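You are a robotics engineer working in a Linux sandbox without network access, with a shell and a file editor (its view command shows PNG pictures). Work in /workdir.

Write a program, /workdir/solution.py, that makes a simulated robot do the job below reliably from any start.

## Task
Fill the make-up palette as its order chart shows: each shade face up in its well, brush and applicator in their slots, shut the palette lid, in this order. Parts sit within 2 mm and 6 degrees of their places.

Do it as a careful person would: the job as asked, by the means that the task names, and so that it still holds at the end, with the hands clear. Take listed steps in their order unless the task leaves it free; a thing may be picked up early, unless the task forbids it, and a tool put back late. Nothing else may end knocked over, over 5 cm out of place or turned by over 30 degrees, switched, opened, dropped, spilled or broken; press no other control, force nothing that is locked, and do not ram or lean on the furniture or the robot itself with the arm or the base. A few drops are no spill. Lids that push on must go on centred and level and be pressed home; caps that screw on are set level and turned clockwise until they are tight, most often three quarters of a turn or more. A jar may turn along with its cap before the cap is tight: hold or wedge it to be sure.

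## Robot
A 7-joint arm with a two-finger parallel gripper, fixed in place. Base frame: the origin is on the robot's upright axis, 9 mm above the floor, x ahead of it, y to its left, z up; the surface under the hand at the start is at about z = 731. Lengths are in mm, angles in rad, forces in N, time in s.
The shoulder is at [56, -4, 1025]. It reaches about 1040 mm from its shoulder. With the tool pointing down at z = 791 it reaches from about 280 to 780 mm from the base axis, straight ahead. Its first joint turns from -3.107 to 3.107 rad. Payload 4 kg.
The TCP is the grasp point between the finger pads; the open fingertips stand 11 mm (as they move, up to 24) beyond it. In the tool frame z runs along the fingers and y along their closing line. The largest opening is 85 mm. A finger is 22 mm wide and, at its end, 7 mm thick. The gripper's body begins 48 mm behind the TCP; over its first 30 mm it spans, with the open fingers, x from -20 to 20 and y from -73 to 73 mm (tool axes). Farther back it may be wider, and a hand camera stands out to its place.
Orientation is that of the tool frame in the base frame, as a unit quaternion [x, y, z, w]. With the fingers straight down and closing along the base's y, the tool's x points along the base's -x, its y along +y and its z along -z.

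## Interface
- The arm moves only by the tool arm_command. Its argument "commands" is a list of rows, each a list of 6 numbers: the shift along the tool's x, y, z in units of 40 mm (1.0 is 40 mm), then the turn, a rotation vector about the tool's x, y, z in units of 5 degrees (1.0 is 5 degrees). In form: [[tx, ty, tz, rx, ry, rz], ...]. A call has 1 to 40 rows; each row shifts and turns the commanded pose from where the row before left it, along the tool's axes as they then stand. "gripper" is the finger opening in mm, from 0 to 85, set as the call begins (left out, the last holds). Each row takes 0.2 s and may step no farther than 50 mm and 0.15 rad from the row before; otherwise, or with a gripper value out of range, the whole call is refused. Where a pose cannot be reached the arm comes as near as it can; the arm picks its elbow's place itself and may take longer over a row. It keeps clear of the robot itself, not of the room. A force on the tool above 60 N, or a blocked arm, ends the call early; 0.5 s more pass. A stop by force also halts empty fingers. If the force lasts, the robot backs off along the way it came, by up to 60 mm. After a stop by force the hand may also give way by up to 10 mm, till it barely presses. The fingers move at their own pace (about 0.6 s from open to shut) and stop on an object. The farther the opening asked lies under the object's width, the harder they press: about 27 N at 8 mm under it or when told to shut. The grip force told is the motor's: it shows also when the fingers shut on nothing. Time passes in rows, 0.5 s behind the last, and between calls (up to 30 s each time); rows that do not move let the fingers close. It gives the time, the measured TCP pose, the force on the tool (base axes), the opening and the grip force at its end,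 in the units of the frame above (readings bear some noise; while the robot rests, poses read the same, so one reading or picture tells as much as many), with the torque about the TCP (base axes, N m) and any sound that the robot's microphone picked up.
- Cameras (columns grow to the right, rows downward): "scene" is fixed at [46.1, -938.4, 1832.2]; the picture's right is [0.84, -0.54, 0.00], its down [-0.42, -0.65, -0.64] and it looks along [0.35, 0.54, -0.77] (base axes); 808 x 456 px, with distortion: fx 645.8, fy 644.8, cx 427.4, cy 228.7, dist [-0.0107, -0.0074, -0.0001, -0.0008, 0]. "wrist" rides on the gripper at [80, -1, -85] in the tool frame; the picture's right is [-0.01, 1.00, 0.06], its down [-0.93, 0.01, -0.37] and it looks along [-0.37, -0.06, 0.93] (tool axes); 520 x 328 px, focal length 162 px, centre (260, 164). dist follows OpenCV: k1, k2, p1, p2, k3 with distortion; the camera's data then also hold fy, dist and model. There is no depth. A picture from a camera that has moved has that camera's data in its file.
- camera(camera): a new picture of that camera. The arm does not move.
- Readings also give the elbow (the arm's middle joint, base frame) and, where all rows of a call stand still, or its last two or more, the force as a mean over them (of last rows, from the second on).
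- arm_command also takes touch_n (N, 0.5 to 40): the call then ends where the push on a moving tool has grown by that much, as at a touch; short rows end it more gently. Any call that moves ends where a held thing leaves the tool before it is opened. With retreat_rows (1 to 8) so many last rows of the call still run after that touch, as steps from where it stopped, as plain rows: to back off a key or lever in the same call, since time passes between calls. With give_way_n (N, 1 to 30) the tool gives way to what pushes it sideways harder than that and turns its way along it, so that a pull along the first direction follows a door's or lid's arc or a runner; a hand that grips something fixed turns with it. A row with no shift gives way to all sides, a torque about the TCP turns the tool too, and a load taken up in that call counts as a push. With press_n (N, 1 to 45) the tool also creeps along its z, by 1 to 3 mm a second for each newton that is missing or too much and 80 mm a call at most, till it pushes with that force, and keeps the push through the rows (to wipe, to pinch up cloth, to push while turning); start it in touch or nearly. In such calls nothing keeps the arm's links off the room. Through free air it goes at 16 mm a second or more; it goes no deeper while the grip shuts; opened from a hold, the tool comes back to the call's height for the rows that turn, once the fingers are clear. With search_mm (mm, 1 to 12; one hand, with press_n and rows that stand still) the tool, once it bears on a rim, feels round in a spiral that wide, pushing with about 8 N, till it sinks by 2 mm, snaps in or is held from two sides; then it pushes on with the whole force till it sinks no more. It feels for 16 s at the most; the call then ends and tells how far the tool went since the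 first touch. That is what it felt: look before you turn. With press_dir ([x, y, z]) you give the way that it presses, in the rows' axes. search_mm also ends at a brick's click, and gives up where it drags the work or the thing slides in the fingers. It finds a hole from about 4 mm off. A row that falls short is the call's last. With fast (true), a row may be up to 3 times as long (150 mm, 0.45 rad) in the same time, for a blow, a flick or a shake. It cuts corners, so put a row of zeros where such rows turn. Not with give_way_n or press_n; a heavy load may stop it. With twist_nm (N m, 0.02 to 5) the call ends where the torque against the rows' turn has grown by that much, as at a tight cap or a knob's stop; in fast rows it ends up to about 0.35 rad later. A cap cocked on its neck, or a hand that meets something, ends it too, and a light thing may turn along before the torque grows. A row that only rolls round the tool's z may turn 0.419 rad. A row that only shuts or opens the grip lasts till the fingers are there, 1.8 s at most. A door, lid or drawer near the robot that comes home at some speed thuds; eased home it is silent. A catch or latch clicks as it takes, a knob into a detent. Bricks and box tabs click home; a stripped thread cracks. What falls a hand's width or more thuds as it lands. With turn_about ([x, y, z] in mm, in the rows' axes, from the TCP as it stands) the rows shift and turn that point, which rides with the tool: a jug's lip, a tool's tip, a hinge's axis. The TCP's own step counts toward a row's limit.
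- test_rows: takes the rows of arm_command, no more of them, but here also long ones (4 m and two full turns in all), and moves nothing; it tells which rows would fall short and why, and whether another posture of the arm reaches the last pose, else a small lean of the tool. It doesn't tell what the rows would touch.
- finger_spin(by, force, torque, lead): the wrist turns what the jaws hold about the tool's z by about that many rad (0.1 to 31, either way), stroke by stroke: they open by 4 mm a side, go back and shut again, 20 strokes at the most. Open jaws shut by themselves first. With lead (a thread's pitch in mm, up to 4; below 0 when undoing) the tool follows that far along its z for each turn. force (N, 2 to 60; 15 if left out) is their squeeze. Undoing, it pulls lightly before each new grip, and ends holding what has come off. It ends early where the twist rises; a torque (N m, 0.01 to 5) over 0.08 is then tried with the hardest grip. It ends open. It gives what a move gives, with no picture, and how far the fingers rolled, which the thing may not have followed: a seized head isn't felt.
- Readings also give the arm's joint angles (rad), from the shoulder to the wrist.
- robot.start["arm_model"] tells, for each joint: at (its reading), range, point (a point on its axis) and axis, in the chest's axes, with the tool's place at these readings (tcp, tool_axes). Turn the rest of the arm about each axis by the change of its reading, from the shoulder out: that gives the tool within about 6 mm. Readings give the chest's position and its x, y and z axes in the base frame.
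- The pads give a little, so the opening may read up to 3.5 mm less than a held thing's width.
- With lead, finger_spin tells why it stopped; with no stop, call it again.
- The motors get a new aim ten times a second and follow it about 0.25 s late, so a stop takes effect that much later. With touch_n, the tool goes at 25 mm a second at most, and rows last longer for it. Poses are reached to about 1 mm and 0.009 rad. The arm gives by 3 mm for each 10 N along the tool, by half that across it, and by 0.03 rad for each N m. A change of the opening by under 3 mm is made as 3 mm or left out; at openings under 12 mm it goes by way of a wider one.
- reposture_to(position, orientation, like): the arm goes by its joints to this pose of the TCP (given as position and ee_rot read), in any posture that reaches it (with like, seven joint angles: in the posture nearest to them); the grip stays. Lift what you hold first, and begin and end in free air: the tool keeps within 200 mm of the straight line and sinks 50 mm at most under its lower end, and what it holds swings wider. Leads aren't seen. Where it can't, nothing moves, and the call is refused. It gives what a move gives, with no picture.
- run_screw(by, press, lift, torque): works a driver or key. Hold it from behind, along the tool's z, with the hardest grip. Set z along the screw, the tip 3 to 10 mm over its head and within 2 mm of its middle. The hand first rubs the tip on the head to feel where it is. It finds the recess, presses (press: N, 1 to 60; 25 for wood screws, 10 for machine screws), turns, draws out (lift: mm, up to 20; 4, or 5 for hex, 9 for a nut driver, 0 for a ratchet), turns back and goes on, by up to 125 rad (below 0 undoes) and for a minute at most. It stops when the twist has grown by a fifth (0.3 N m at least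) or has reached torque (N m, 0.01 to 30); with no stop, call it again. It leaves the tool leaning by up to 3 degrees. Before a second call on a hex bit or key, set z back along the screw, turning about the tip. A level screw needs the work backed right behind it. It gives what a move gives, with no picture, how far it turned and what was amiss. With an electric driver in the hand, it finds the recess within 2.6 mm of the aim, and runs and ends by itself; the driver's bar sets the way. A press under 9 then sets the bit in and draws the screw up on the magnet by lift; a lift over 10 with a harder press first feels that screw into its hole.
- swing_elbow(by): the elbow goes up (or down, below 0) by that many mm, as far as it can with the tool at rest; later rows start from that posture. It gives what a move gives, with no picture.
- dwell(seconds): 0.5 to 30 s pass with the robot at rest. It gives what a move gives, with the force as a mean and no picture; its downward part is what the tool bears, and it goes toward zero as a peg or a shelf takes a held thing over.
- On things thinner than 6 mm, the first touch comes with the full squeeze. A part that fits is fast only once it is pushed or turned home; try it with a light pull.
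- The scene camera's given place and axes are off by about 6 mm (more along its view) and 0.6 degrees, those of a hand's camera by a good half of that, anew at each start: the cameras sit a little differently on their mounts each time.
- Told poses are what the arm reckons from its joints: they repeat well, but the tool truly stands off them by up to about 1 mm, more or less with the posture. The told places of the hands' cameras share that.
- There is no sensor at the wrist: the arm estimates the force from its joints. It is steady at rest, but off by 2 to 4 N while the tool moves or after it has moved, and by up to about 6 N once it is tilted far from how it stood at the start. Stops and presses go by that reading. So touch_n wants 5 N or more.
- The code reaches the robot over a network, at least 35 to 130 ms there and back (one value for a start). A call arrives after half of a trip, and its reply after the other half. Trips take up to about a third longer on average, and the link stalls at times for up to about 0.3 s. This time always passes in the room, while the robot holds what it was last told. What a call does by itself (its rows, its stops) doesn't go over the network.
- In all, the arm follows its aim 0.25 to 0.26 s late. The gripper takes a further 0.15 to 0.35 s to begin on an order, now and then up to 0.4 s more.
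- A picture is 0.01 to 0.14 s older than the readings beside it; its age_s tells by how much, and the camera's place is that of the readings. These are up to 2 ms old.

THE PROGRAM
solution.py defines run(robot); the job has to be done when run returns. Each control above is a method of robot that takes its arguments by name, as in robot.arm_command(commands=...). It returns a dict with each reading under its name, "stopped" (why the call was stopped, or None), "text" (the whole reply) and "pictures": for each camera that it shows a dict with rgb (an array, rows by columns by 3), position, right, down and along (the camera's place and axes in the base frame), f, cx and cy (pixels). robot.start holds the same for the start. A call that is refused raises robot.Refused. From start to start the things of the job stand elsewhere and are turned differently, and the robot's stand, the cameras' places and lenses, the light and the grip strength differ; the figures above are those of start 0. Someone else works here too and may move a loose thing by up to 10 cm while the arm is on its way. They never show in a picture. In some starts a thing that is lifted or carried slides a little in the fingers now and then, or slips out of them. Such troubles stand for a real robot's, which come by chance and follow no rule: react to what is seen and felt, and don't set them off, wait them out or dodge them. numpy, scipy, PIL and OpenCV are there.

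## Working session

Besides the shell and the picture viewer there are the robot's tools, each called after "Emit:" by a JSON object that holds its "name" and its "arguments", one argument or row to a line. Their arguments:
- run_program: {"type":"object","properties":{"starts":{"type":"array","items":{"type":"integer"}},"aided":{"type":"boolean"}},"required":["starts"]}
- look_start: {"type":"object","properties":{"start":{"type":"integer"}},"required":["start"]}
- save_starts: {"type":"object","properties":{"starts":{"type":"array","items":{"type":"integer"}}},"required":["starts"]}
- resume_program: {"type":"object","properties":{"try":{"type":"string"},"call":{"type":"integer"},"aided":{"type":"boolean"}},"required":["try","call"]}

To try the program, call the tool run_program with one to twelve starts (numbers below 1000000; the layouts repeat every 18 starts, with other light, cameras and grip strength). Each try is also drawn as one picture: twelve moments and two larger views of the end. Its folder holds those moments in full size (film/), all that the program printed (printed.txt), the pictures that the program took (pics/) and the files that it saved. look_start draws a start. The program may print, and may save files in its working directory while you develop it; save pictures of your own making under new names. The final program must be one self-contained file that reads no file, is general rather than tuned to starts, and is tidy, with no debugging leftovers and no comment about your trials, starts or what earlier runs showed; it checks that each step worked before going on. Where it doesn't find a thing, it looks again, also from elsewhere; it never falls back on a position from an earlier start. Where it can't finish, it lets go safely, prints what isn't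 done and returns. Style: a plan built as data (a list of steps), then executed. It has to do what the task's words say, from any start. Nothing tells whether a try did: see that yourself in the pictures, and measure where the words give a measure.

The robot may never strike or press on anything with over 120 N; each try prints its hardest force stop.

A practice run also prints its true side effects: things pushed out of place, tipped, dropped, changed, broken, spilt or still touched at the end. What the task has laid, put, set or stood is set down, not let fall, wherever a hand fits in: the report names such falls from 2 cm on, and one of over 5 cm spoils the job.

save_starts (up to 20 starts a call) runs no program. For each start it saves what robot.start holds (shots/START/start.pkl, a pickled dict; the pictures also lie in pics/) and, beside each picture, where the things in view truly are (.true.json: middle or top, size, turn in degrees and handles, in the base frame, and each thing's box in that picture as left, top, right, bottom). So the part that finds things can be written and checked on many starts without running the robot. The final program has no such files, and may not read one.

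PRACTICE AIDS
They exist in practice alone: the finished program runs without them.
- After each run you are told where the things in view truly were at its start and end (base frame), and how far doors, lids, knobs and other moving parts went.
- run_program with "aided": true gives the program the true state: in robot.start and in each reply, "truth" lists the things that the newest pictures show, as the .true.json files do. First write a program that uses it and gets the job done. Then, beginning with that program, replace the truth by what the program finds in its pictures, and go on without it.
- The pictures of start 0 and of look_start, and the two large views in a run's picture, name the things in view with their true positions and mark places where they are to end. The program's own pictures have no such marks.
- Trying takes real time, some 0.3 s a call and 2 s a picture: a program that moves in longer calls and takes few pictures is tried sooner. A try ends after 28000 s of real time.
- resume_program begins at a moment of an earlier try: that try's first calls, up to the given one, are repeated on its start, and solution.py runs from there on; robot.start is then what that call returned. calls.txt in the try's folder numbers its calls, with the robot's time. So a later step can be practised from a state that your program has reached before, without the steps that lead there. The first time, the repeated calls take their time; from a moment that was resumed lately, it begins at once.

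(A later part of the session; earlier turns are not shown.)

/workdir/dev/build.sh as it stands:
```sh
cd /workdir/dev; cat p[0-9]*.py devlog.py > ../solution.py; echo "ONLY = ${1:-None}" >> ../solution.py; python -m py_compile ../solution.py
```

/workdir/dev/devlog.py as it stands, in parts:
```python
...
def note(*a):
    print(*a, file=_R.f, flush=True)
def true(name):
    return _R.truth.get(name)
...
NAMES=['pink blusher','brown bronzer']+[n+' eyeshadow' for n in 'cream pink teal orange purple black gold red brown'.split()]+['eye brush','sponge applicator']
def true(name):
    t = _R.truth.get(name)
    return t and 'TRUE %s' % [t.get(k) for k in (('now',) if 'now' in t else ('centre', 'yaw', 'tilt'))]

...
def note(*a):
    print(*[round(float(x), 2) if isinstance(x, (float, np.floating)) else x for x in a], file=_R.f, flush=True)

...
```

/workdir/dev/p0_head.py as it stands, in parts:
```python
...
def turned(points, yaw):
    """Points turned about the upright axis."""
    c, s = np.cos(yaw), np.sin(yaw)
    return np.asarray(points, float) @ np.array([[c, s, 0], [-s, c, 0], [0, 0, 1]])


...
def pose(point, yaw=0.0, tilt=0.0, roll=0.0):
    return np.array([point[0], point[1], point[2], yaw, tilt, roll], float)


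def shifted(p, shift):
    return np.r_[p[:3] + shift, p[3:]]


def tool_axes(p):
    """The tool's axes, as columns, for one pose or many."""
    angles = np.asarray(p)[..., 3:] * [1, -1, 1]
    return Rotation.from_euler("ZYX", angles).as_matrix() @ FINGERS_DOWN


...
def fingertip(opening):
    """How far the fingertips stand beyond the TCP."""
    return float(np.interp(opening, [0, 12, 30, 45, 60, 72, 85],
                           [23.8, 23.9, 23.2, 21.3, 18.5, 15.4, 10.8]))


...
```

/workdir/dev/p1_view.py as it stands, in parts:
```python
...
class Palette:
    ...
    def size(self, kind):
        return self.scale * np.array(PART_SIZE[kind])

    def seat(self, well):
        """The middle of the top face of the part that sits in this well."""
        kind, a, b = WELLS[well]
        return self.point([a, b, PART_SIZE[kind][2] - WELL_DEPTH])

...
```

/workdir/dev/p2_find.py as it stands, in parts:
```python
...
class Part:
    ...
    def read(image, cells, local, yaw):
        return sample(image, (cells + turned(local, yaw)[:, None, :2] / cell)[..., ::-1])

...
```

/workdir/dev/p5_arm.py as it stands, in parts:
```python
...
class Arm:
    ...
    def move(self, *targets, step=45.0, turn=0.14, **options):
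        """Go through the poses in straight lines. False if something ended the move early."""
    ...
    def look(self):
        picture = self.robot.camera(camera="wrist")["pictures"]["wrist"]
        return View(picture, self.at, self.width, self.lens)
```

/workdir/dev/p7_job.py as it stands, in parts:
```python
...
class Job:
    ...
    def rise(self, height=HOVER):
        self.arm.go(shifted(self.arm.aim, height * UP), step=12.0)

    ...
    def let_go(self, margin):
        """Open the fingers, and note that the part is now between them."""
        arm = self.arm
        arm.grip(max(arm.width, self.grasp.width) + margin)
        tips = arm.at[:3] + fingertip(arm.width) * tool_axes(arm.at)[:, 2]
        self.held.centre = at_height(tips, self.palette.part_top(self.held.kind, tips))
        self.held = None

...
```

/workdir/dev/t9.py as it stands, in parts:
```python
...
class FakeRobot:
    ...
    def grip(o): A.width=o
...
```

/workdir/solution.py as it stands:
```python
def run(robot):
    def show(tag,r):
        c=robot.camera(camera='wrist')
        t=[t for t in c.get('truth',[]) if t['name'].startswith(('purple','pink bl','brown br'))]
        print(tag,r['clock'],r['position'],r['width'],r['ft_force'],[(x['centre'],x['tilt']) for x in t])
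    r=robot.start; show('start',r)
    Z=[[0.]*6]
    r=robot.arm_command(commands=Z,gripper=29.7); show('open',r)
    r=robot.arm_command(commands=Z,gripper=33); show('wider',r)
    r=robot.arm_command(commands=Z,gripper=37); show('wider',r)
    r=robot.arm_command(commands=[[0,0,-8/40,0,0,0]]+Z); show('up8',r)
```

Emit:
{"name": "resume_program", "arguments": {
  "try": "035_start720025",
  "call": 288,
  "aided": true
}}

```text
start 720025: the program ran to its end; ended at 418 s after 9 calls; force stops 0; side effects: the hand isn't clear of pal bronzer; picture: runs/037_start720025/film.png
truly, at the start (base frame, mm): cream eyeshadow middle [427.0, 49.0, 739.0], turned -83.0 degrees; gold eyeshadow middle [761.0, 306.0, 739.0], turned -86.0 degrees; orange eyeshadow middle [783.0, 219.0, 739.0], turned -83.0 degrees; pink eyeshadow middle [342.0, 195.0, 739.0], turned -83.0 degrees; red eyeshadow middle [781.0, 146.0, 739.0], turned 59.0 degrees; purple eyeshadow middle [680.0, -142.0, 739.0], turned -161.0 degrees; teal eyeshadow middle [439.0, -33.0, 739.0], turned -126.0 degrees; brown eyeshadow middle [553.0, -183.0, 739.0], turned 60.0 degrees; black eyeshadow middle [608.0, 356.0, 739.0], turned 144.0 degrees; pink blusher middle [730.0, 103.0, 739.0], turned -128.0 degrees; brown bronzer middle [751.0, -114.0, 739.0], turned -168.0 degrees; eye brush middle [447.0, -156.0, 738.0], turned -131.0 degrees; sponge applicator middle [700.0, -240.0, 738.0], turned -60.0 degrees; palette lid middle [674.0, 56.0, 800.0], turned to 116.6 degrees (shut 0.0, open 125.0); green eyeshadow middle [661.0, 240.0, 739.0], turned -71.0 degrees; palette case middle [584.0, 58.0, 744.0], turned -91.0 degrees
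truly, at the end (base frame, mm): cream eyeshadow middle [617.0, 100.0, 749.0], turned -84.0 degrees; gold eyeshadow middle [761.0, 306.0, 739.0], turned -86.0 degrees; orange eyeshadow middle [615.0, 35.0, 749.0], turned -74.0 degrees; pink eyeshadow middle [584.0, 101.0, 749.0], turned -100.0 degrees; red eyeshadow middle [781.0, 146.0, 739.0], turned 59.0 degrees; purple eyeshadow middle [582.0, 36.0, 749.0], turned -159.0 degrees; teal eyeshadow middle [551.0, 102.0, 749.0], turned -128.0 degrees; brown eyeshadow middle [553.0, -183.0, 739.0], turned 60.0 degrees; pink blusher middle [607.0, -4.0, 749.0], turned -91.0 degrees; brown bronzer middle [556.0, -3.0, 749.0], turned 89.0 degrees; eye brush middle [447.0, -156.0, 738.0], turned -131.0 degrees; sponge applicator middle [700.0, -240.0, 738.0], turned -60.0 degrees; palette lid middle [668.0, 55.0, 803.0], turned to 111.0 degrees (shut 0.0, open 125.0); palette case middle [583.0, 57.0, 744.0], turned -91.0 degrees; blue eyeshadow middle [586.0, -132.0, 739.0], turned -71.0 degrees; green eyeshadow middle [661.0, 240.0, 739.0], turned -71.0 degrees
truly, parts that move: palette lid turns from 0 (shut) to 125 (open) degrees: 116.6 at the start, 111 to 116.6 on the way, 111 at the end
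start 413.5 [582.8, 37.5, 777.3] 26.5 [1.0, 0.4, 1.8] [([583.0, 38.0, 752.0], 1), ([608.0, -2.0, 749.0], 0), ([557.0, -1.0, 749.0], 0)]
open 414.8 [582.6, 37.6, 776.5] 29.5 [1.5, 0.3, 1.5] [([582.0, 35.0, 751.0], 1), ([607.0, -4.0, 749.0], 0), ([557.0, -3.0, 749.0], 0)]
wider 416.1 [582.4, 37.1, 776.7] 32.8 [0.6, 0.5, 1.8] [([582.0, 36.0, 749.0], 0), ([607.0, -4.0, 749.0], 0), ([556.0, -3.0, 749.0], 0)]
wider 417.1 [582.4, 37.2, 776.8] 36.8 [0.6, 0.4, 1.8] [([582.0, 36.0, 749.0], 0), ([607.0, -4.0, 749.0], 0), ([556.0, -3.0, 749.0], 0)]
up8 418.2 [582.7, 37.3, 785.0] 36.8 [-1.6, 0.5, -0.2] [([582.0, 36.0, 749.0], 0), ([607.0, -4.0, 749.0], 0), ([556.0, -3.0, 749.0], 0)]
```

```bash
cd /workdir && cp dev/final_v3.py solution.py && mkdir -p dev/bak35 && cp dev/p[0-9]*.py dev/bak35/ && grep -n "let_go\|self.lead\|self.hang" dev/p7_job.py && sed -n '/def let_go/,/def feel_into_well/p' dev/p7_job.py && sed -n '/def recover/,/def take(/p' dev/p7_job.py
```

```text
28:        self.lead = 0.0             # from the TCP along the jaws to the middle of the held part
29:        self.hang = 0.0             # from the TCP down to the underside of the held part
206:        for place, swing in zip(self.leads(well), itertools.cycle((0, 45 * DEG, -45 * DEG))):
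302:        self.held, self.hang, self.missed = part, arm.at[2] - floor, []
303:        self.lead = (part.centre - arm.at[:3]) @ heading(arm.at[3])
306:    def let_go(self, margin):
338:                self.let_go(3.3 if lean else 9)
357:        low, high = rim + max(self.hang - depth, fingertip(arm.width) + tips), rim + self.hang + 15
362:            top = arm.at[:3] + self.lead * heading(arm.at[3]) + (height - self.hang) * UP
363:            lead = self.lead + slide_in_jaws(view, Part(part.kind, top, arm.at[3]), scale)
364:            note("held", well, lead - self.lead, 0, 0, 0, 1, top, true(NAMES[well]))
370:                self.let_go(3.3)
383:        deep_enough = low + max(0.8, 0.45 * (self.palette.centre[2] + self.hang - low))
445:            self.let_go(9)
453:                    self.let_go(9)
    def let_go(self, margin):
        """Open the fingers, and note that the part is now between them."""
        arm = self.arm
        arm.grip(max(arm.width, self.grasp.width) + margin)
        tips = arm.at[:3] + fingertip(arm.width) * tool_axes(arm.at)[:, 2]
        self.held.centre = at_height(tips, self.palette.part_top(self.held.kind, tips))
        self.held = None

    def set_aside(self):
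        """Set the held part down on free table, from where it can be taken squarely.
        A tool that stood on its edge is leaned over, so that it ends up flat."""
        arm, room, palette, grasp = self.arm, self.room, self.palette, self.grasp
        gaps = np.min([self.fixtures.query(self.spots[:, :2])[0], palette.jig_gap(self.spots)]
                      + [part.gap(self.spots, palette.scale)
                         for part in self.parts if part is not self.held], axis=0)
        way = sum(np.linalg.norm(self.spots - end, axis=1) for end in (arm.aim[:3], palette.centre))
        worn = sum(np.linalg.norm(self.spots - spot, axis=1) < 45 for spot in self.used_spots)
        cost = way / 40 + 12 * worn - gaps.clip(max=65)
        tilt, on_edge = grasp.pose[4], grasp.width < palette.size("tool")[1] - 1
        lean = self.leans[self.held.well] * np.cos(grasp.twist) if on_edge and tilt == 0 else 0.0
        for spot, sense in itertools.product(self.spots[np.argsort(cost)[:80]],
                                             (arm.easy_way, -arm.easy_way)):
            twist = wrap(grasp.twist - sense) + sense
            yaw = arm.bearing(spot) + twist / 2 + arm.easy_way * abs(twist) / 8
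            down, again = (behind_tips(pose(spot + 4 * UP, *angles), grasp.width)
                           for angles in ((yaw, tilt, lean), (yaw - twist,)))
            if (all(has_room(arm, room, p, grasp.opening, 15) for p in (down, again))
                    and (palette.local(spot)[0] < 0 or abs(palette.local(spot)[1]) > 190)
                    and self.try_travel(shifted(down, HOVER * UP))):
                arm.feel_down(HOVER + 12, step=2.5)
                note("aside", lean, arm.easy_way, arm.joints, true(NAMES[self.held.well]))
                self.used_spots.append(spot)
                self.let_go(3.3 if lean else 9)
                arm.go(shifted(arm.aim, -15 * tool_axes(arm.aim)[:, 2]), step=4.0)
                self.rise()
                return
        raise Trouble("there is no free table to set the part down on")

    def refit_palette(self, views):
        """The case has play in its jig, so its place is measured again for every part."""
        palette, agree, count = fit_palette(views, self.palette, self.empty, (4, 2.5, 1.5), 3)
        note("refit", palette, agree, count, true("palette case"))
        if agree > 0.5 and count > 30:
            self.palette = self.room.palette = palette

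    def insert(self, well):
        """Line the held part up with its well by sight, lower it in and let go."""
        arm, part, scale = self.arm, self.held, self.palette.scale
        rim, depth = self.palette.centre[2], WELL_DEPTH * scale
        height = self.palette.size(part.kind)[2]
        tips = 0.4 + (height - depth if self.hemmed_in(well) else 0)
        low, high = rim + max(self.hang - depth, fingertip(arm.width) + tips), rim + self.hang + 15
        self.travel(pose(at_height(self.palette.seat(well), high), self.palette.yaw))
        for _ in range(2):
            view = arm.look()
            self.refit_palette([view])
            top = arm.at[:3] + self.lead * heading(arm.at[3]) + (height - self.hang) * UP
            lead = self.lead + slide_in_jaws(view, Part(part.kind, top, arm.at[3]), scale)
            note("held", well, lead - self.lead, 0, 0, 0, 1, top, true(NAMES[well]))
            place = self.palette.seat(well) - lead * heading(self.palette.yaw) + self.trim
            yaw = arm.aim[3] + self.palette.yaw - arm.at[3]
            arm.go(pose(at_height(place, high - 7), yaw), step=4.0)
            if self.feel_into_well(low):
                note("in", arm.at[2] - low, turned(self.trim, -self.palette.yaw), true(NAMES[well]))
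                self.let_go(3.3)
                # The pads may cling to the part, so they open wider once over its neighbours.
                self.rise(self.palette.seat(well)[2] + fingertip(arm.width) + 2.5 - arm.aim[2])
                arm.grip(arm.width + 7)
                note("free", arm.width, true(NAMES[well]))
                self.rise()
                return
            self.rise(high - arm.aim[2])
        raise Trouble("the part does not go into its well")

    def feel_into_well(self, low):
    def recover(self):
        """Get back to an empty hand in free air, whatever went wrong."""
        arm = self.arm
        if self.room and arm.aim[2] < self.palette.table + 62:
            arm.move(shifted(arm.aim, (self.palette.table + 62 - arm.aim[2]) * UP), step=12.0)
        arm.renew_aim()
        if self.held and arm.width < self.grasp.width - 3.5:
            self.let_go(9)
        if self.held:
            try:
                self.set_aside()
            except Trouble:
                if self.held:
                    down = shifted(arm.aim, (self.palette.table - arm.aim[2]) * UP)
                    arm.move(down, step=4.0, touch_n=6)
                    self.let_go(9)
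                    arm.move(shifted(arm.aim, 45 * UP), step=12.0)

    def take(self, well):
```

```bash
cd /workdir && python - <<'E'
p='dev/p7_job.py'; s=open(p).read()
s=s.replace('''        self.held = None

    def set_aside(self):''','''        self.held = None

    def leave(self, lead, margin):
        """Let go of a part that has been set down, and draw back. If the strip of the picture that
        showed its far end stays the same, it clings to a finger, and is set down and wiped off."""
        arm, grasp, low = self.arm, self.grasp, self.arm.aim
        note("leave", NAMES[self.held.well], grasp); name = NAMES[self.held.well]
        length, width, height = self.palette.size(self.held.kind)
        end = lead + (length + width - grasp.width) / 2
        strip = [(end - back, 0, height - self.hang) for back in range(4, 20)]
        strip = turned(strip, grasp.pose[3]) @ tool_axes(grasp.pose)

        def colours(points):
            return arm.look().colours(arm.at[:3] + points @ tool_axes(arm.at).T)

        before = colours(strip)
        self.let_go(margin)
        for _ in range(4):
            arm.go(shifted(low, -15 * tool_axes(low)[:, 2]), step=4.0)
            aside = [0, (arm.width - grasp.width) / 2, 0]
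            change = np.linalg.norm(colours([strip - aside, strip + aside]) - before, axis=-1)
            note("cling", name, np.percentile(change, 75, axis=1).min(), margin, arm.width, true(name), change.round().astype(int).tolist())
            if np.percentile(change, 75, axis=1).min() > 8:
                break
            arm.move(low, step=1.5, touch_n=6)
            arm.grip(arm.width + 4)
        self.rise()

    def set_aside(self):''')
s=s.replace('''                self.let_go(3.3 if lean else 9)
                arm.go(shifted(arm.aim, -15 * tool_axes(arm.aim)[:, 2]), step=4.0)
                self.rise()
                return
''','''                self.leave(self.lead, 3.3 if lean else 9)
                return
''')
s=s.replace('''                self.let_go(3.3)
                # The pads may cling to the part, so they open wider once over its neighbours.
                self.rise(self.palette.seat(well)[2] + fingertip(arm.width) + 2.5 - arm.aim[2])
                arm.grip(arm.width + 7)
                note("free", arm.width, true(NAMES[well]))
                self.rise()
                return
''','''                self.leave(lead, 3.3)
                return
''')
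open(p,'w').write(s)
E
bash dev/build.sh && diff dev/bak35/p7_job.py dev/p7_job.py | head -70
```

```text
313a314,339
>     def leave(self, lead, margin):
>         """Let go of a part that has been set down, and draw back. If the strip of the picture that
>         showed its far end stays the same, it clings to a finger, and is set down and wiped off."""
>         arm, grasp, low = self.arm, self.grasp, self.arm.aim
>         note("leave", NAMES[self.held.well], grasp); name = NAMES[self.held.well]
>         length, width, height = self.palette.size(self.held.kind)
>         end = lead + (length + width - grasp.width) / 2
>         strip = [(end - back, 0, height - self.hang) for back in range(4, 20)]
>         strip = turned(strip, grasp.pose[3]) @ tool_axes(grasp.pose)
> 
>         def colours(points):
>             return arm.look().colours(arm.at[:3] + points @ tool_axes(arm.at).T)
> 
>         before = colours(strip)
>         self.let_go(margin)
>         for _ in range(4):
>             arm.go(shifted(low, -15 * tool_axes(low)[:, 2]), step=4.0)
>             aside = [0, (arm.width - grasp.width) / 2, 0]
>             change = np.linalg.norm(colours([strip - aside, strip + aside]) - before, axis=-1)
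>             note("cling", name, np.percentile(change, 75, axis=1).min(), margin, arm.width, true(name), change.round().astype(int).tolist())
>             if np.percentile(change, 75, axis=1).min() > 8:
>                 break
>             arm.move(low, step=1.5, touch_n=6)
>             arm.grip(arm.width + 4)
>         self.rise()
> 
338,340c364
<                 self.let_go(3.3 if lean else 9)
<                 arm.go(shifted(arm.aim, -15 * tool_axes(arm.aim)[:, 2]), step=4.0)
<                 self.rise()
---
>                 self.leave(self.lead, 3.3 if lean else 9)
370,375c394
<                 self.let_go(3.3)
<                 # The pads may cling to the part, so they open wider once over its neighbours.
<                 self.rise(self.palette.seat(well)[2] + fingertip(arm.width) + 2.5 - arm.aim[2])
<                 arm.grip(arm.width + 7)
<                 note("free", arm.width, true(NAMES[well]))
<                 self.rise()
---
>                 self.leave(lead, 3.3)
```

Emit:
{"name": "run_program", "arguments": {
  "starts": [5400,5407,5408,5411,5414,5417],
  "aided": true
}}

```text
start 5400: the program ran to its end; ended at 702 s after 492 calls; force stops 0; side effects: none; picture: runs/038_start5400/film.png
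truly, at the start (base frame, mm): cream eyeshadow middle [379.0, -517.0, 736.0], turned 161.0 degrees; gold eyeshadow middle [348.0, 133.0, 736.0], turned -135.0 degrees; orange eyeshadow middle [582.0, 133.0, 736.0], turned -139.0 degrees; pink eyeshadow middle [730.0, -10.0, 736.0], turned 176.0 degrees; red eyeshadow middle [377.0, -113.0, 736.0], turned 16.0 degrees; purple eyeshadow middle [404.0, -225.0, 736.0], turned -78.0 degrees; teal eyeshadow middle [740.0, -310.0, 736.0], turned -3.0 degrees; brown eyeshadow middle [387.0, -18.0, 736.0], turned 45.0 degrees; black eyeshadow middle [323.0, -249.0, 736.0], turned -61.0 degrees; pink blusher middle [762.0, 161.0, 736.0], turned 119.0 degrees; brown bronzer middle [722.0, 99.0, 736.0], turned 39.0 degrees; eye brush middle [604.0, -434.0, 734.0], turned -75.0 degrees; sponge applicator middle [505.0, -523.0, 734.0], turned 83.0 degrees; palette lid middle [637.0, -169.0, 807.0], turned to 111.2 degrees (shut 0.0, open 125.0); palette case middle [541.0, -163.0, 741.0], turned -94.0 degrees; green eyeshadow middle [631.0, 8.0, 736.0], turned -74.0 degrees
truly, at the end (base frame, mm): cream eyeshadow middle [579.0, -116.0, 747.0], turned -122.0 degrees; gold eyeshadow middle [578.0, -152.0, 747.0], turned -142.0 degrees; orange eyeshadow middle [575.0, -189.0, 747.0], turned -152.0 degrees; pink eyeshadow middle [542.0, -113.0, 747.0], turned -111.0 degrees; red eyeshadow middle [541.0, -150.0, 747.0], turned 22.0 degrees; purple eyeshadow middle [538.0, -187.0, 747.0], turned -55.0 degrees; teal eyeshadow middle [505.0, -110.0, 747.0], turned -18.0 degrees; brown eyeshadow middle [503.0, -148.0, 747.0], turned 47.0 degrees; black eyeshadow middle [501.0, -185.0, 747.0], turned -42.0 degrees; pink blusher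 middle [564.0, -232.0, 747.0], turned 87.0 degrees; brown bronzer middle [507.0, -229.0, 747.0], turned 87.0 degrees; eye brush middle [574.0, -82.0, 746.0], turned -93.0 degrees; sponge applicator middle [515.0, -78.0, 746.0], turned 87.0 degrees; palette lid middle [539.0, -162.0, 754.0], turned to -0.0 degrees (shut 0.0, open 125.0); palette case middle [540.0, -163.0, 741.0], turned -93.0 degrees; blue eyeshadow middle [453.0, -340.0, 736.0], turned -86.0 degrees
truly, parts that move: palette lid turns from 0 (shut) to 125 (open) degrees: 111.2 at the start, -0 to 114 on the way, -0 at the end
Setback in step 'fill the hinge-side left round well': stopped in row 8: the held thing left the tool; the commanded pose is now the measured one
The palette is filled and shut.

start 5407: the program ran to its end; ended at 850 s after 608 calls; force stops 0; side effects: none; picture: runs/038_start5407/film.png
truly, at the start (base frame, mm): cream eyeshadow middle [427.0, 49.0, 739.0], turned -83.0 degrees; gold eyeshadow middle [761.0, 306.0, 739.0], turned -86.0 degrees; orange eyeshadow middle [783.0, 219.0, 739.0], turned -83.0 degrees; pink eyeshadow middle [342.0, 195.0, 739.0], turned -83.0 degrees; red eyeshadow middle [781.0, 146.0, 739.0], turned 59.0 degrees; purple eyeshadow middle [680.0, -142.0, 739.0], turned -161.0 degrees; teal eyeshadow middle [439.0, -33.0, 739.0], turned -126.0 degrees; brown eyeshadow middle [553.0, -183.0, 739.0], turned 60.0 degrees; black eyeshadow middle [608.0, 356.0, 739.0], turned 144.0 degrees; pink blusher middle [730.0, 103.0, 739.0], turned -128.0 degrees; brown bronzer middle [751.0, -114.0, 739.0], turned -168.0 degrees; eye brush middle [447.0, -156.0, 738.0], turned -131.0 degrees; sponge applicator middle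 [700.0, -240.0, 738.0], turned -60.0 degrees; palette lid middle [674.0, 56.0, 800.0], turned to 116.6 degrees (shut 0.0, open 125.0); palette case middle [584.0, 58.0, 744.0], turned -91.0 degrees; blue eyeshadow middle [586.0, -132.0, 739.0], turned -71.0 degrees
truly, at the end (base frame, mm): cream eyeshadow middle [618.0, 102.0, 749.0], turned -84.0 degrees; gold eyeshadow middle [617.0, 70.0, 749.0], turned -91.0 degrees; orange eyeshadow middle [616.0, 36.0, 749.0], turned -43.0 degrees; pink eyeshadow middle [585.0, 103.0, 749.0], turned -99.0 degrees; red eyeshadow middle [584.0, 70.0, 749.0], turned 82.0 degrees; purple eyeshadow middle [583.0, 37.0, 749.0], turned -162.0 degrees; teal eyeshadow middle [552.0, 104.0, 749.0], turned -128.0 degrees; brown eyeshadow middle [551.0, 71.0, 749.0], turned 74.0 degrees; black eyeshadow middle [550.0, 38.0, 749.0], turned 132.0 degrees; pink blusher middle [608.0, -2.0, 749.0], turned -91.0 degrees; brown bronzer middle [557.0, -1.0, 749.0], turned 89.0 degrees; eye brush middle [611.0, 132.0, 748.0], turned -91.0 degrees; sponge applicator middle [559.0, 133.0, 748.0], turned -92.0 degrees; palette lid middle [583.0, 59.0, 755.0], turned to -0.0 degrees (shut 0.0, open 125.0); palette case middle [584.0, 59.0, 744.0], turned -91.0 degrees; blue eyeshadow middle [586.0, -132.0, 739.0], turned -71.0 degrees
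truly, parts that move: palette lid turns from 0 (shut) to 125 (open) degrees: 116.6 at the start, -0 to 116.8 on the way, -0 at the end
Setback in step 'fill the hinge-side right round well': a finger came down on something beside the part
Setback in step 'fill the hinge-side tool slot': stopped in row 3: the held thing left the tool; the commanded pose is now the measured one
The palette is filled and shut.

start 5408: the program ran to its end; ended at 669 s after 486 calls; force stops 0; side effects: none; picture: runs/038_start5408/film.png
truly, at the start (base frame, mm): cream eyeshadow middle [719.0, 215.0, 744.0], turned 119.0 degrees; gold eyeshadow middle [518.0, 206.0, 744.0], turned -116.0 degrees; orange eyeshadow middle [456.0, -196.0, 744.0], turned 60.0 degrees; pink eyeshadow middle [393.0, -293.0, 744.0], turned 99.0 degrees; red eyeshadow middle [604.0, -185.0, 744.0], turned -169.0 degrees; purple eyeshadow middle [473.0, -280.0, 744.0], turned 53.0 degrees; teal eyeshadow middle [647.0, 283.0, 744.0], turned 102.0 degrees; brown eyeshadow middle [444.0, 102.0, 744.0], turned 61.0 degrees; black eyeshadow middle [405.0, 288.0, 744.0], turned -87.0 degrees; pink blusher middle [622.0, 157.0, 744.0], turned 106.0 degrees; brown bronzer middle [573.0, 228.0, 744.0], turned -149.0 degrees; eye brush middle [548.0, -248.0, 745.0], turned -103.0 degrees; sponge applicator middle [588.0, -364.0, 743.0], turned -76.0 degrees; palette lid middle [690.0, -1.0, 807.0], turned to 125.0 degrees (shut 0.0, open 125.0); green eyeshadow middle [660.0, 222.0, 744.0], turned -94.0 degrees; palette case middle [579.0, 7.0, 750.0], turned -94.0 degrees
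truly, at the end (base frame, mm): cream eyeshadow middle [622.0, 54.0, 755.0], turned 114.0 degrees; gold eyeshadow middle [619.0, 16.0, 755.0], turned -138.0 degrees; orange eyeshadow middle [616.0, -21.0, 755.0], turned 71.0 degrees; pink eyeshadow middle [584.0, 56.0, 755.0], turned 121.0 degrees; red eyeshadow middle [581.0, 19.0, 755.0], turned -157.0 degrees; purple eyeshadow middle [579.0, -18.0, 755.0], turned 64.0 degrees; teal eyeshadow middle [547.0, 60.0, 755.0], turned 83.0 degrees; brown eyeshadow middle [544.0, 22.0, 755.0], turned 57.0 degrees; black eyeshadow middle [541.0, -15.0, 755.0], turned -105.0 degrees; pink blusher middle [604.0, -64.0, 755.0], turned 86.0 degrees; brown bronzer middle [546.0, -60.0, 755.0], turned -94.0 degrees; eye brush middle [616.0, 88.0, 754.0], turned -94.0 degrees; sponge applicator middle [558.0, 92.0, 754.0], turned -94.0 degrees; palette lid middle [579.0, 7.0, 762.0], turned to -0.0 degrees (shut 0.0, open 125.0); palette case middle [580.0, 7.0, 750.0], turned -94.0 degrees; blue eyeshadow middle [477.0, -137.0, 744.0], turned -68.0 degrees
truly, parts that move: palette lid turns from 0 (shut) to 125 (open) degrees: 125 at the start, -0 to 125 on the way, -0 at the end
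The palette is filled and shut.

start 5411: the program ran to its end; ended at 710 s after 495 calls; force stops 0; side effects: none; picture: runs/038_start5411/film.png
truly, at the start (base frame, mm): cream eyeshadow middle [345.0, -89.0, 746.0], turned -35.0 degrees; gold eyeshadow middle [433.0, -172.0, 746.0], turned 38.0 degrees; orange eyeshadow middle [423.0, -102.0, 746.0], turned -139.0 degrees; pink eyeshadow middle [445.0, 178.0, 746.0], turned -44.0 degrees; red eyeshadow middle [372.0, 277.0, 746.0], turned 22.0 degrees; purple eyeshadow middle [777.0, -197.0, 746.0], turned 33.0 degrees; teal eyeshadow middle [466.0, 110.0, 746.0], turned -2.0 degrees; brown eyeshadow middle [598.0, 388.0, 746.0], turned 143.0 degrees; black eyeshadow middle [591.0, 290.0, 746.0], turned 67.0 degrees; pink blusher middle [748.0, 175.0, 746.0], turned -65.0 degrees; brown bronzer middle [434.0, -40.0, 746.0], turned 37.0 degrees; eye brush middle [547.0, -215.0, 745.0], turned -70.0 degrees; sponge applicator middle [524.0, -164.0, 745.0], turned -63.0 degrees; palette lid middle [678.0, 45.0, 808.0], turned to 118.4 degrees (shut 0.0, open 125.0); palette case middle [582.0, 47.0, 751.0], turned -92.0 degrees; green eyeshadow middle [701.0, 237.0, 746.0], turned -131.0 degrees
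truly, at the end (base frame, mm): cream eyeshadow middle [617.0, 91.0, 756.0], turned -23.0 degrees; gold eyeshadow middle [617.0, 57.0, 756.0], turned 50.0 degrees; orange eyeshadow middle [616.0, 24.0, 756.0], turned -130.0 degrees; pink eyeshadow middle [584.0, 92.0, 756.0], turned -62.0 degrees; red eyeshadow middle [582.0, 58.0, 756.0], turned -1.0 degrees; purple eyeshadow middle [582.0, 24.0, 756.0], turned 33.0 degrees; teal eyeshadow middle [549.0, 93.0, 756.0], turned -3.0 degrees; brown eyeshadow middle [549.0, 59.0, 756.0], turned 126.0 degrees; black eyeshadow middle [548.0, 25.0, 756.0], turned 52.0 degrees; pink blusher middle [607.0, -17.0, 756.0], turned 89.0 degrees; brown bronzer middle [554.0, -15.0, 756.0], turned 89.0 degrees; eye brush middle [611.0, 122.0, 755.0], turned -92.0 degrees; sponge applicator middle [557.0, 123.0, 755.0], turned -90.0 degrees; palette lid middle [582.0, 47.0, 762.0], turned to -0.0 degrees (shut 0.0, open 125.0); palette case middle [582.0, 47.0, 751.0], turned -91.0 degrees; blue eyeshadow middle [501.0, -102.0, 746.0], turned -83.0 degrees
truly, parts that move: palette lid turns from 0 (shut) to 125 (open) degrees: 118.4 at the start, -0 to 120.6 on the way, -0 at the end
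Setback in step 'fill the hinge-side left round well': the fingers did not close on the part
The palette is filled and shut.

start 5414: the program ran to its end; ended at 770 s after 535 calls; force stops 0; side effects: none; picture: runs/038_start5414/film.png
truly, at the start (base frame, mm): cream eyeshadow middle [838.0, -215.0, 749.0], turned -26.0 degrees; gold eyeshadow middle [722.0, -110.0, 749.0], turned -167.0 degrees; orange eyeshadow middle [721.0, 121.0, 749.0], turned -115.0 degrees; pink eyeshadow middle [686.0, 292.0, 749.0], turned 35.0 degrees; red eyeshadow middle [506.0, 240.0, 749.0], turned 67.0 degrees; purple eyeshadow middle [562.0, -166.0, 749.0], turned 113.0 degrees; teal eyeshadow middle [456.0, -60.0, 749.0], turned 3.0 degrees; brown eyeshadow middle [489.0, 319.0, 749.0], turned -111.0 degrees; black eyeshadow middle [655.0, -141.0, 749.0], turned -53.0 degrees; pink blusher middle [684.0, 395.0, 749.0], turned -173.0 degrees; brown bronzer middle [578.0, 378.0, 749.0], turned 117.0 degrees; eye brush middle [647.0, -182.0, 748.0], turned -87.0 degrees; sponge applicator middle [735.0, -214.0, 748.0], turned -101.0 degrees; palette lid middle [685.0, 57.0, 813.0], turned to 119.6 degrees (shut 0.0, open 125.0); grey swab cup middle [561.0, -513.0, 766.0], turned -52.0 degrees; blue eyeshadow middle [510.0, -90.0, 749.0], turned -69.0 degrees
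truly, at the end (base frame, mm): cream eyeshadow middle [617.0, 100.0, 760.0], turned 6.0 degrees; gold eyeshadow middle [620.0, 64.0, 760.0], turned 139.0 degrees; orange eyeshadow middle [624.0, 29.0, 760.0], turned -158.0 degrees; pink eyeshadow middle [581.0, 96.0, 760.0], turned 26.0 degrees; red eyeshadow middle [585.0, 61.0, 760.0], turned 55.0 degrees; purple eyeshadow middle [588.0, 26.0, 760.0], turned 118.0 degrees; teal eyeshadow middle [546.0, 93.0, 760.0], turned 8.0 degrees; brown eyeshadow middle [549.0, 58.0, 760.0], turned -122.0 degrees; black eyeshadow middle [553.0, 22.0, 760.0], turned -47.0 degrees; pink blusher middle [620.0, -13.0, 760.0], turned -85.0 degrees; brown bronzer middle [565.0, -18.0, 760.0], turned 96.0 degrees; eye brush middle [606.0, 130.0, 759.0], turned -84.0 degrees; sponge applicator middle [551.0, 125.0, 759.0], turned -85.0 degrees; palette lid middle [585.0, 49.0, 767.0], turned to -0.0 degrees (shut 0.0, open 125.0); palette case middle [586.0, 49.0, 755.0], turned -85.0 degrees; blue eyeshadow middle [510.0, -90.0, 749.0], turned -69.0 degrees
truly, parts that move: palette lid turns from 0 (shut) to 125 (open) degrees: 119.6 at the start, -0 to 125 on the way, -0 at the end
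Setback in step 'fill the hinge-side left round well': stopped in row 6: the held thing left the tool; the commanded pose is now the measured one
The palette is filled and shut.

start 5417: the program ran to its end; ended at 1288 s after 921 calls; force stops 0; side effects: none; picture: runs/038_start5417/film.png
truly, at the start (base frame, mm): cream eyeshadow middle [719.0, 170.0, 746.0], turned 172.0 degrees; gold eyeshadow middle [679.0, -490.0, 746.0], turned -36.0 degrees; orange eyeshadow middle [672.0, 245.0, 746.0], turned 81.0 degrees; pink eyeshadow middle [472.0, -61.0, 746.0], turned 70.0 degrees; red eyeshadow middle [752.0, -190.0, 746.0], turned -175.0 degrees; purple eyeshadow middle [641.0, 37.0, 746.0], turned -7.0 degrees; teal eyeshadow middle [526.0, 42.0, 746.0], turned -160.0 degrees; brown eyeshadow middle [485.0, -153.0, 746.0], turned -122.0 degrees; black eyeshadow middle [665.0, -361.0, 746.0], turned 75.0 degrees; pink blusher middle [828.0, 53.0, 746.0], turned 13.0 degrees; brown bronzer middle [438.0, 121.0, 746.0], turned -118.0 degrees; eye brush middle [712.0, -417.0, 745.0], turned -69.0 degrees; sponge applicator middle [607.0, -353.0, 745.0], turned -68.0 degrees; palette lid middle [698.0, -139.0, 808.0], turned to 113.3 degrees (shut 0.0, open 125.0); green eyeshadow middle [732.0, 29.0, 746.0], turned -105.0 degrees; palette case middle [612.0, -131.0, 751.0], turned -95.0 degrees
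truly, at the end (base frame, mm): cream eyeshadow middle [648.0, -90.0, 755.0], turned 168.0 degrees; gold eyeshadow middle [645.0, -122.0, 755.0], turned -36.0 degrees; orange eyeshadow middle [642.0, -155.0, 755.0], turned 68.0 degrees; pink eyeshadow middle [616.0, -86.0, 755.0], turned 64.0 degrees; red eyeshadow middle [613.0, -119.0, 755.0], turned -133.0 degrees; purple eyeshadow middle [610.0, -152.0, 755.0], turned -12.0 degrees; teal eyeshadow middle [583.0, -83.0, 755.0], turned -164.0 degrees; brown eyeshadow middle [580.0, -116.0, 755.0], turned -107.0 degrees; black eyeshadow middle [604.0, -254.0, 746.0], turned -83.0 degrees; pink blusher middle [631.0, -192.0, 755.0], turned 85.0 degrees; brown bronzer middle [581.0, -187.0, 755.0], turned -95.0 degrees; eye brush middle [712.0, -417.0, 745.0], turned -69.0 degrees; sponge applicator middle [607.0, -353.0, 745.0], turned -68.0 degrees; palette lid middle [696.0, -138.0, 809.0], turned to 111.5 degrees (shut 0.0, open 125.0)
truly, parts that move: palette lid turns from 0 (shut) to 125 (open) degrees: 113.3 at the start, 70.2 to 114.6 on the way, 111.5 at the end
Setback in step 'fill the front oblong well': stopped in row 13: the held thing left the tool; the commanded pose is now the measured one
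Setback in step 'fill the front oblong well': a finger came down on something beside the part
Setback in step 'fill the hinge-side left round well': stopped in row 15: the held thing left the tool; the commanded pose is now the measured one
Setback in step 'fill the front right round well': stopped in row 9: the held thing left the tool; the commanded pose is now the measured one
Setback in step 'fill the front right round well': the part is not to be seen
Setback in step 'fill the front right round well': the part is not to be seen
Setback in step 'fill the front right round well': the part is not to be seen
Setback in step 'fill the front right round well': the part is not to be seen
Setback in step 'fill the front right round well': the part is not to be seen
Setback in step 'fill the front right round well': the part is not to be seen
Setback in step 'fill the front right round well': the part is not to be seen
Setback in step 'have all shades in their wells': the part is not to be seen
Setback in step 'have all shades in their wells': the part is not to be seen
Setback in step 'have all shades in their wells': the part is not to be seen
Setback in step 'have all shades in their wells': the part is not to be seen
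Setback in step 'have all shades in their wells': the part is not to be seen
Setback in step 'have all shades in their wells': the part is not to be seen
Setback in step 'have all shades in their wells': the part is not to be seen
Setback in step 'have all shades in their wells': the part is not to be seen
Could not have all shades in their wells: the part is not to be seen.
Not done: fill the front right round well; fill the hinge-side tool slot; fill the front tool slot; have all shades in their wells; have all parts in their places; lower the lid; press the lid shut; move the hand clear.
```

```bash
cd /workdir && for r in runs/038_*; do echo $r; grep '^cling' $r/dev.txt | cut -d'[' -f1 | awk '{printf "%s:%s(%s) ", $2,$4,$5}'; echo; done; grep -n "held thing\|STEP" runs/038_start5417/dev.txt | sed -n 1,30p | cut -c1-200
```

```text
runs/038_start5400
pink:20.93(3.3) brown:16.94(3.3) cream:11.31(3.3) pink:15.96(3.3) teal:31.22(9) teal:17.48(3.3) orange:33.46(3.3) purple:23.59(3.3) black:19.06(3.3) gold:28.3(3.3) red:24.73(3.3) brown:18.09(3.3) eye:22.22(3.3) sponge:17.28(9) sponge:20.44(3.3) 
runs/038_start5407
pink:32.52(9) pink:21.29(3.3) brown:23.65(3.3) cream:13.96(3.3) pink:21.79(3.3) teal:23.1(3.3) orange:52.87(9) orange:38.33(3.3) purple:49.48(3.3) black:24.68(3.3) gold:46.99(9) gold:32.67(3.3) red:55.25(9) red:33.46(3.3) brown:17.6(3.3) eye:32.24(3.3) sponge:20.79(3.3) 
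runs/038_start5408
pink:17.18(3.3) brown:19.5(3.3) cream:10.8(3.3) pink:15.74(3.3) teal:18.38(3.3) orange:33.71(3.3) purple:24.83(3.3) black:22.05(3.3) gold:29.2(3.3) red:24.45(3.3) brown:18.14(3.3) eye:45.56(9) eye:50.43(3.3) eye:22.72(3.3) sponge:14.44(9) sponge:22.23(3.3) 
runs/038_start5411
pink:29.23(9) pink:19.0(3.3) brown:19.1(3.3) cream:12.12(3.3) pink:15.55(3.3) teal:21.34(3.3) orange:34.57(3.3) purple:44.16(9) purple:33.25(3.3) black:22.2(3.3) gold:32.02(3.3) red:27.04(3.3) brown:17.75(3.3) eye:36.31(9) eye:21.5(3.3) sponge:19.59(3.3) 
runs/038_start5414
pink:29.01(9) pink:17.35(3.3) brown:17.32(3.3) cream:33.29(9) cream:9.89(3.3) pink:16.79(3.3) teal:18.46(3.3) orange:35.71(9) orange:31.78(3.3) purple:22.95(3.3) black:18.35(3.3) gold:28.42(3.3) red:25.77(3.3) brown:16.83(3.3) eye:18.94(3.3) sponge:18.83(3.3) 
runs/038_start5417
pink:31.11(9) pink:17.79(3.3) brown:43.48(9) brown:17.98(3.3) pink:15.25(3.3) teal:18.03(3.3) orange:28.95(3.3) purple:30.27(3.3) gold:40.97(9) gold:25.32(3.3) red:37.79(9) red:31.38(3.3) brown:17.26(3.3) 
1:STEP free the wrist
4:STEP find the palette
42:STEP read the order chart
49:STEP find the parts
66:STEP feel the palette's height
73:STEP fill the hinge-side oblong well
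147:STEP fill the front oblong well
168:   #90 arm_ 15 {} t 144.6 [563.3, -149.4, 797.1] w 23.6 F [0.0, 1.4, 0.1] q7 0.9 in row 13: the held thing left the tool; t  
169:TROUBLE stopped in row 13: the held thing left the tool; the commanded pose is now the measured one
274:STEP fill the hinge-side left round well
294:   #166 arm_ 15 {} t 249.8 [648.2, -89.6, 797.6] w 20.8 F [-0.7, 0.7, 0.5] q7 0.6 in row 15: the held thing left the tool; t  
295:TROUBLE stopped in row 15: the held thing left the tool; the commanded pose is now the measured one
314:STEP fill the middle left round well
359:STEP fill the front left round well
404:STEP fill the hinge-side right round well
449:STEP fill the middle right round well
494:STEP fill the front right round well
515:   #294 arm_ 11 {} t 405.5 [590.8, -185.8, 800.0] w 20.8 F [0.0, 0.8, -0.3] q7 0.8 in row 9: the held thing left the tool; th  
516:TROUBLE stopped in row 9: the held thing left the tool; the commanded pose is now the measured one
836:STEP fill the hinge-side centre round well
910:STEP fill the middle centre round well
1031:STEP fill the front centre round well
1076:STEP have all shades in their wells
```

View /workdir/runs/038_start5417/film.png

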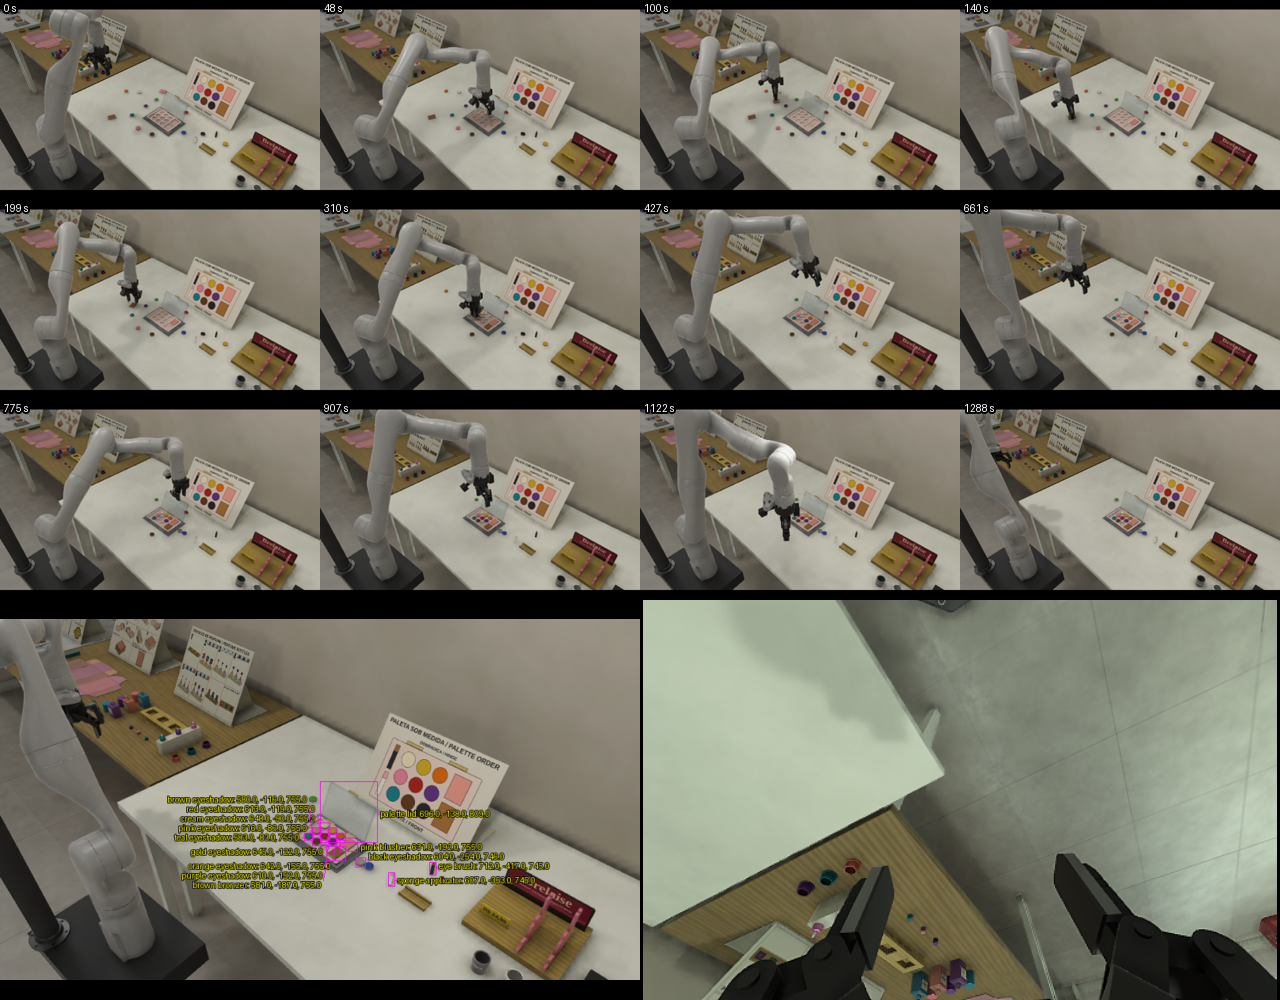

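```bash
cd /workdir && sed -n 494,535p runs/038_start5417/dev.txt | cut -c1-200; cat dev/data.py dev/util.py | head -90
```

```text
STEP fill the front right round well
   #282 arm_ 1 {'gripper': 50.0} t 387.7 [635.5, -104.0, 826.2] w 50.0 F [1.3, 0.3, 0.6] q7 0.6   
route [[664.0, -362.0, 892.0]]
   #283 arm_ 8 {} t 390.1 [663.5, -361.7, 892.0] w 50.0 F [-0.6, -0.1, 0.4] q7 0.3   
   #284 arm_ 1 {'gripper': 85.0} t 391.2 [663.6, -361.4, 891.9] w 85.2 F [-0.6, 0.0, 0.4] q7 0.3   
   #285 picture 64
locate 7 P(round [ 664.  -360.9  749.1] y0.0 w7 d3.5 p0.0 b0.0)
fitted P(round [ 664.6 -361.1  749.1] y0.0 w7 d3.5 p0.1 b0.1) 1.0 TRUE [[665.0, -361.0, 746.0], 75.0, 0]
   #286 repo 0 {} t 392.3 [663.6, -361.4, 891.9] w 85.2 F [-0.5, 0.0, 0.4] q7 0.3   
   #287 arm_ 1 {'gripper': 41.2} t 393.7 [663.6, -361.4, 891.9] w 41.6 F [-0.6, 0.0, 0.4] q7 0.3   
route [[665.0, -361.0, 795.0]]
   #288 arm_ 4 {} t 395.2 [664.8, -361.0, 794.7] w 41.6 F [0.4, 0.9, -0.2] q7 0.5   
grasp G([ 664.6 -361.1  763.4] [-15.   0.   0.] w26.2 o41 tw0 True)
   #289 arm_ 17 {'touch_n': 6} t 398.9 [664.6, -360.5, 763.9] w 41.6 F [-1.6, 0.9, 1.1] q7 0.5 in row 15: the force on the tool changed b  
floor 0.49
   #290 arm_ 2 {} t 399.9 [664.6, -361.0, 769.8] w 41.6 F [-1.3, 1.6, -0.2] q7 0.5   
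   #291 arm_ 1 {'gripper': 21.2} t 401.1 [665.0, -360.9, 770.7] w 26.0 F [-1.0, 1.4, 1.4] q7 0.5   
   #292 arm_ 1 {'gripper': 21.2} t 401.8 [665.0, -360.9, 770.7] w 26.0 F [-0.5, 1.1, 2.3] q7 0.5   
pick 26.0 26.25 0.49 TRUE [[665.0, -361.0, 746.0], 75.0, 0]
   #293 arm_ 4 {} t 403.2 [664.8, -361.6, 802.1] w 26.0 F [-0.1, 1.3, -0.6] q7 0.5   
route [[576.0, -149.0, 799.0]]
   #294 arm_ 11 {} t 405.5 [590.8, -185.8, 800.0] w 20.8 F [0.0, 0.8, -0.3] q7 0.8 in row 9: the held thing left the tool; th  
TROUBLE stopped in row 9: the held thing left the tool; the commanded pose is now the measured one
   #295 arm_ 2 {} t 406.5 [590.6, -185.8, 803.6] w 20.8 F [0.2, 1.4, 0.5] q7 0.8   
   #296 repo 0 {} t 407.3 [591.5, -184.7, 803.5] w 20.8 F [-0.5, 0.5, -0.1] q7 0.8   
   #297 arm_ 1 {'gripper': 35.2} t 408.5 [591.5, -184.8, 803.4] w 35.6 F [-0.6, 0.5, -0.2] q7 0.8   
route [[625.0, -196.0, 872.0]]
   #298 arm_ 3 {} t 409.6 [624.9, -196.5, 871.6] w 35.6 F [0.0, 0.2, -1.5] q7 0.5   
   #299 arm_ 1 {'gripper': 85.0} t 411.2 [624.6, -196.5, 871.5] w 85.2 F [0.0, 0.2, -1.3] q7 0.5   
   #300 picture 65
locate 7 None
route [[548.0, -190.0, 1020.0]]
   #301 arm_ 6 {} t 413.3 [547.0, -190.3, 1020.8] w 85.2 F [0.7, 0.2, -0.5] q7 0.5   
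   #302 picture 66
route [[420.0, 0.0, 1020.0]]
   #303 arm_ 7 {} t 415.7 [419.4, 0.4, 1019.5] w 85.2 F [-0.8, 0.1, -0.5] q7 0.3   
   #304 picture 67
route [[297.0, 297.0, 1020.0]]
   #305 arm_ 10 {} t 418.9 [297.2, 297.7, 1019.7] w 85.2 F [0.0, -0.6, 0.2] q7 0.1   
   #306 picture 68
route [[490.0, 442.0, 1020.0]]
   #307 arm_ 8 {} t 421.5 [490.9, 442.1, 1019.5] w 85.2 F [-1.5, 0.9, -0.7] q7 0.2   
import glob,sys,time
from util import *
for f in sorted(glob.glob('/workdir/dev/p[0-9]*.py')): exec(compile(open(f).read(),f,'exec'))
np.set_printoptions(precision=2,suppress=True,linewidth=200)
SETS=['010_start0','010_start1','010_start14','011_start3','011_start5','011_start6','011_start15','011_start16','008_start2','008_start4','008_start7','008_start13','008_start17','009_start12','009_start8','009_start9','009_start10','009_start11']
def topose(d):
    e=Rotation.from_matrix(Rotation.from_quat(d['ee_rot']).as_matrix()@FINGERS_DOWN).as_euler('ZYX')*[1,-1,1]
    return np.r_[d['position'],e]
def dataset(run):
    L=load(run); mount=Lens()
    V=[View(d['pictures']['wrist'],topose(d.get('at',d)),d.get('at',d)['width'],mount) for d in L]
    T={t['name']:t for d in L for t in d['truth']}
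    mount.tint=table_tint(V[:8])
    return V,T
def calibrated(run):
    V,T=dataset(run); m,c,y,s=pickle.load(open(f'/workdir/dev/cal_{run}.pkl','rb')); V[0].lens.mount[:]=m
    return V,T,Palette(c,y,s)
def torgb(lab): return (cv2.cvtColor(np.float32(lab),cv2.COLOR_Lab2RGB)*255).astype(np.uint8)
NAMES=['pink blusher','brown bronzer']+[n+' eyeshadow' for n in 'cream pink teal orange purple black gold red brown'.split()]+['eye brush','sponge applicator']
KIND=lambda n:'round' if 'eyeshadow' in n else 'oblong' if n in('pink blusher','brown bronzer') else 'tool' if n in('eye brush','sponge applicator') else None
def getchart(run,V,T,P):
    C=find_chart(V,P)
    if C is None:
        t=T.get('palette order chart') or truth(int(run.split('start')[1])).get('palette order chart')
        if t is None: return Chart(P.centre+turned([300,0,105],P.yaw),P.yaw,60*DEG,1.7)
        k=t['size'][0]/247.3; y=np.radians(t['yaw']+90); C=Chart(np.array(t['centre'])-k*turned([17.8,0,7.8],y),y,60*DEG,k)
    return C
note=lambda *a:None; true=lambda n:None
def replay(run):
    """views with the lens as it ended, and the job's state at each picture"""
    L=load(run); S=pickle.load(open(f'/workdir/runs/{run}/state.pkl','rb')); last=S[max(S)]; lens=Lens(last['mount'],last['tint'])
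    V=[View(d['pictures']['wrist'],topose(d.get('at',d)),d.get('at',d)['width'],lens) for d in L]
    TT=[{t['name']:t for t in d.get('truth',[])} for d in L]
    return V,S,TT
def zoom(v,centre,w=90,h=70,K=5,marks=()):
    im=cv2.resize(np.uint8(v.rgb),None,fx=K,fy=K,interpolation=cv2.INTER_CUBIC)
    for pts,col in marks:
        for p in (v.project(pts) if pts.shape[-1]==3 else pts): cv2.circle(im,tuple(np.rint((p+.5)*K-.5).astype(int)),1,col,-1)
    c=v.project(centre)*K
    return cv2.getRectSubPix(im,(w*K,h*K),(float(round(c[0])),float(round(c[1]))))
import numpy as np, cv2, pickle, json
def load(run): return pickle.load(open(f'/workdir/runs/{run}/log.pkl','rb'))
def proj(c,P):
    d=P-c['position']; z=d@c['along']
    return np.stack([c['cx']+c['f']*(d@c['right'])/z, c['cy']+c.get('fy',c['f'])*(d@c['down'])/z],-1)
def ortho(c,o,ex,ey,w,h,res):
    u,v=np.meshgrid((np.arange(w)-w/2)*res,(np.arange(h)-h/2)*res)
    P=np.asarray(o,float)+u[...,None]*ex+v[...,None]*ey
    m=proj(c,P).astype(np.float32)-0.5
    return cv2.remap(c['rgb'],m[...,0],m[...,1],cv2.INTER_CUBIC)
def show(name,im): cv2.imwrite(f'/workdir/v/{name}.png',np.ascontiguousarray(im[...,::-1] if im.ndim==3 else im))
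def grid(ims,n):
    h=max(i.shape[0] for i in ims); w=max(i.shape[1] for i in ims)
    ims=[cv2.copyMakeBorder(i,0,h-i.shape[0],0,w-i.shape[1],0) for i in ims]
    while len(ims)%n: ims.append(np.zeros_like(ims[0]))
    return np.vstack([np.hstack(ims[i:i+n]) for i in range(0,len(ims),n)])
def truth(s):
    T={}
    for c in ('scene','wrist'):
        for t in json.load(open(f'/workdir/shots/{s}/pics/000_{c}.true.json'))['things']: T[t['name']]=t
    return T
```

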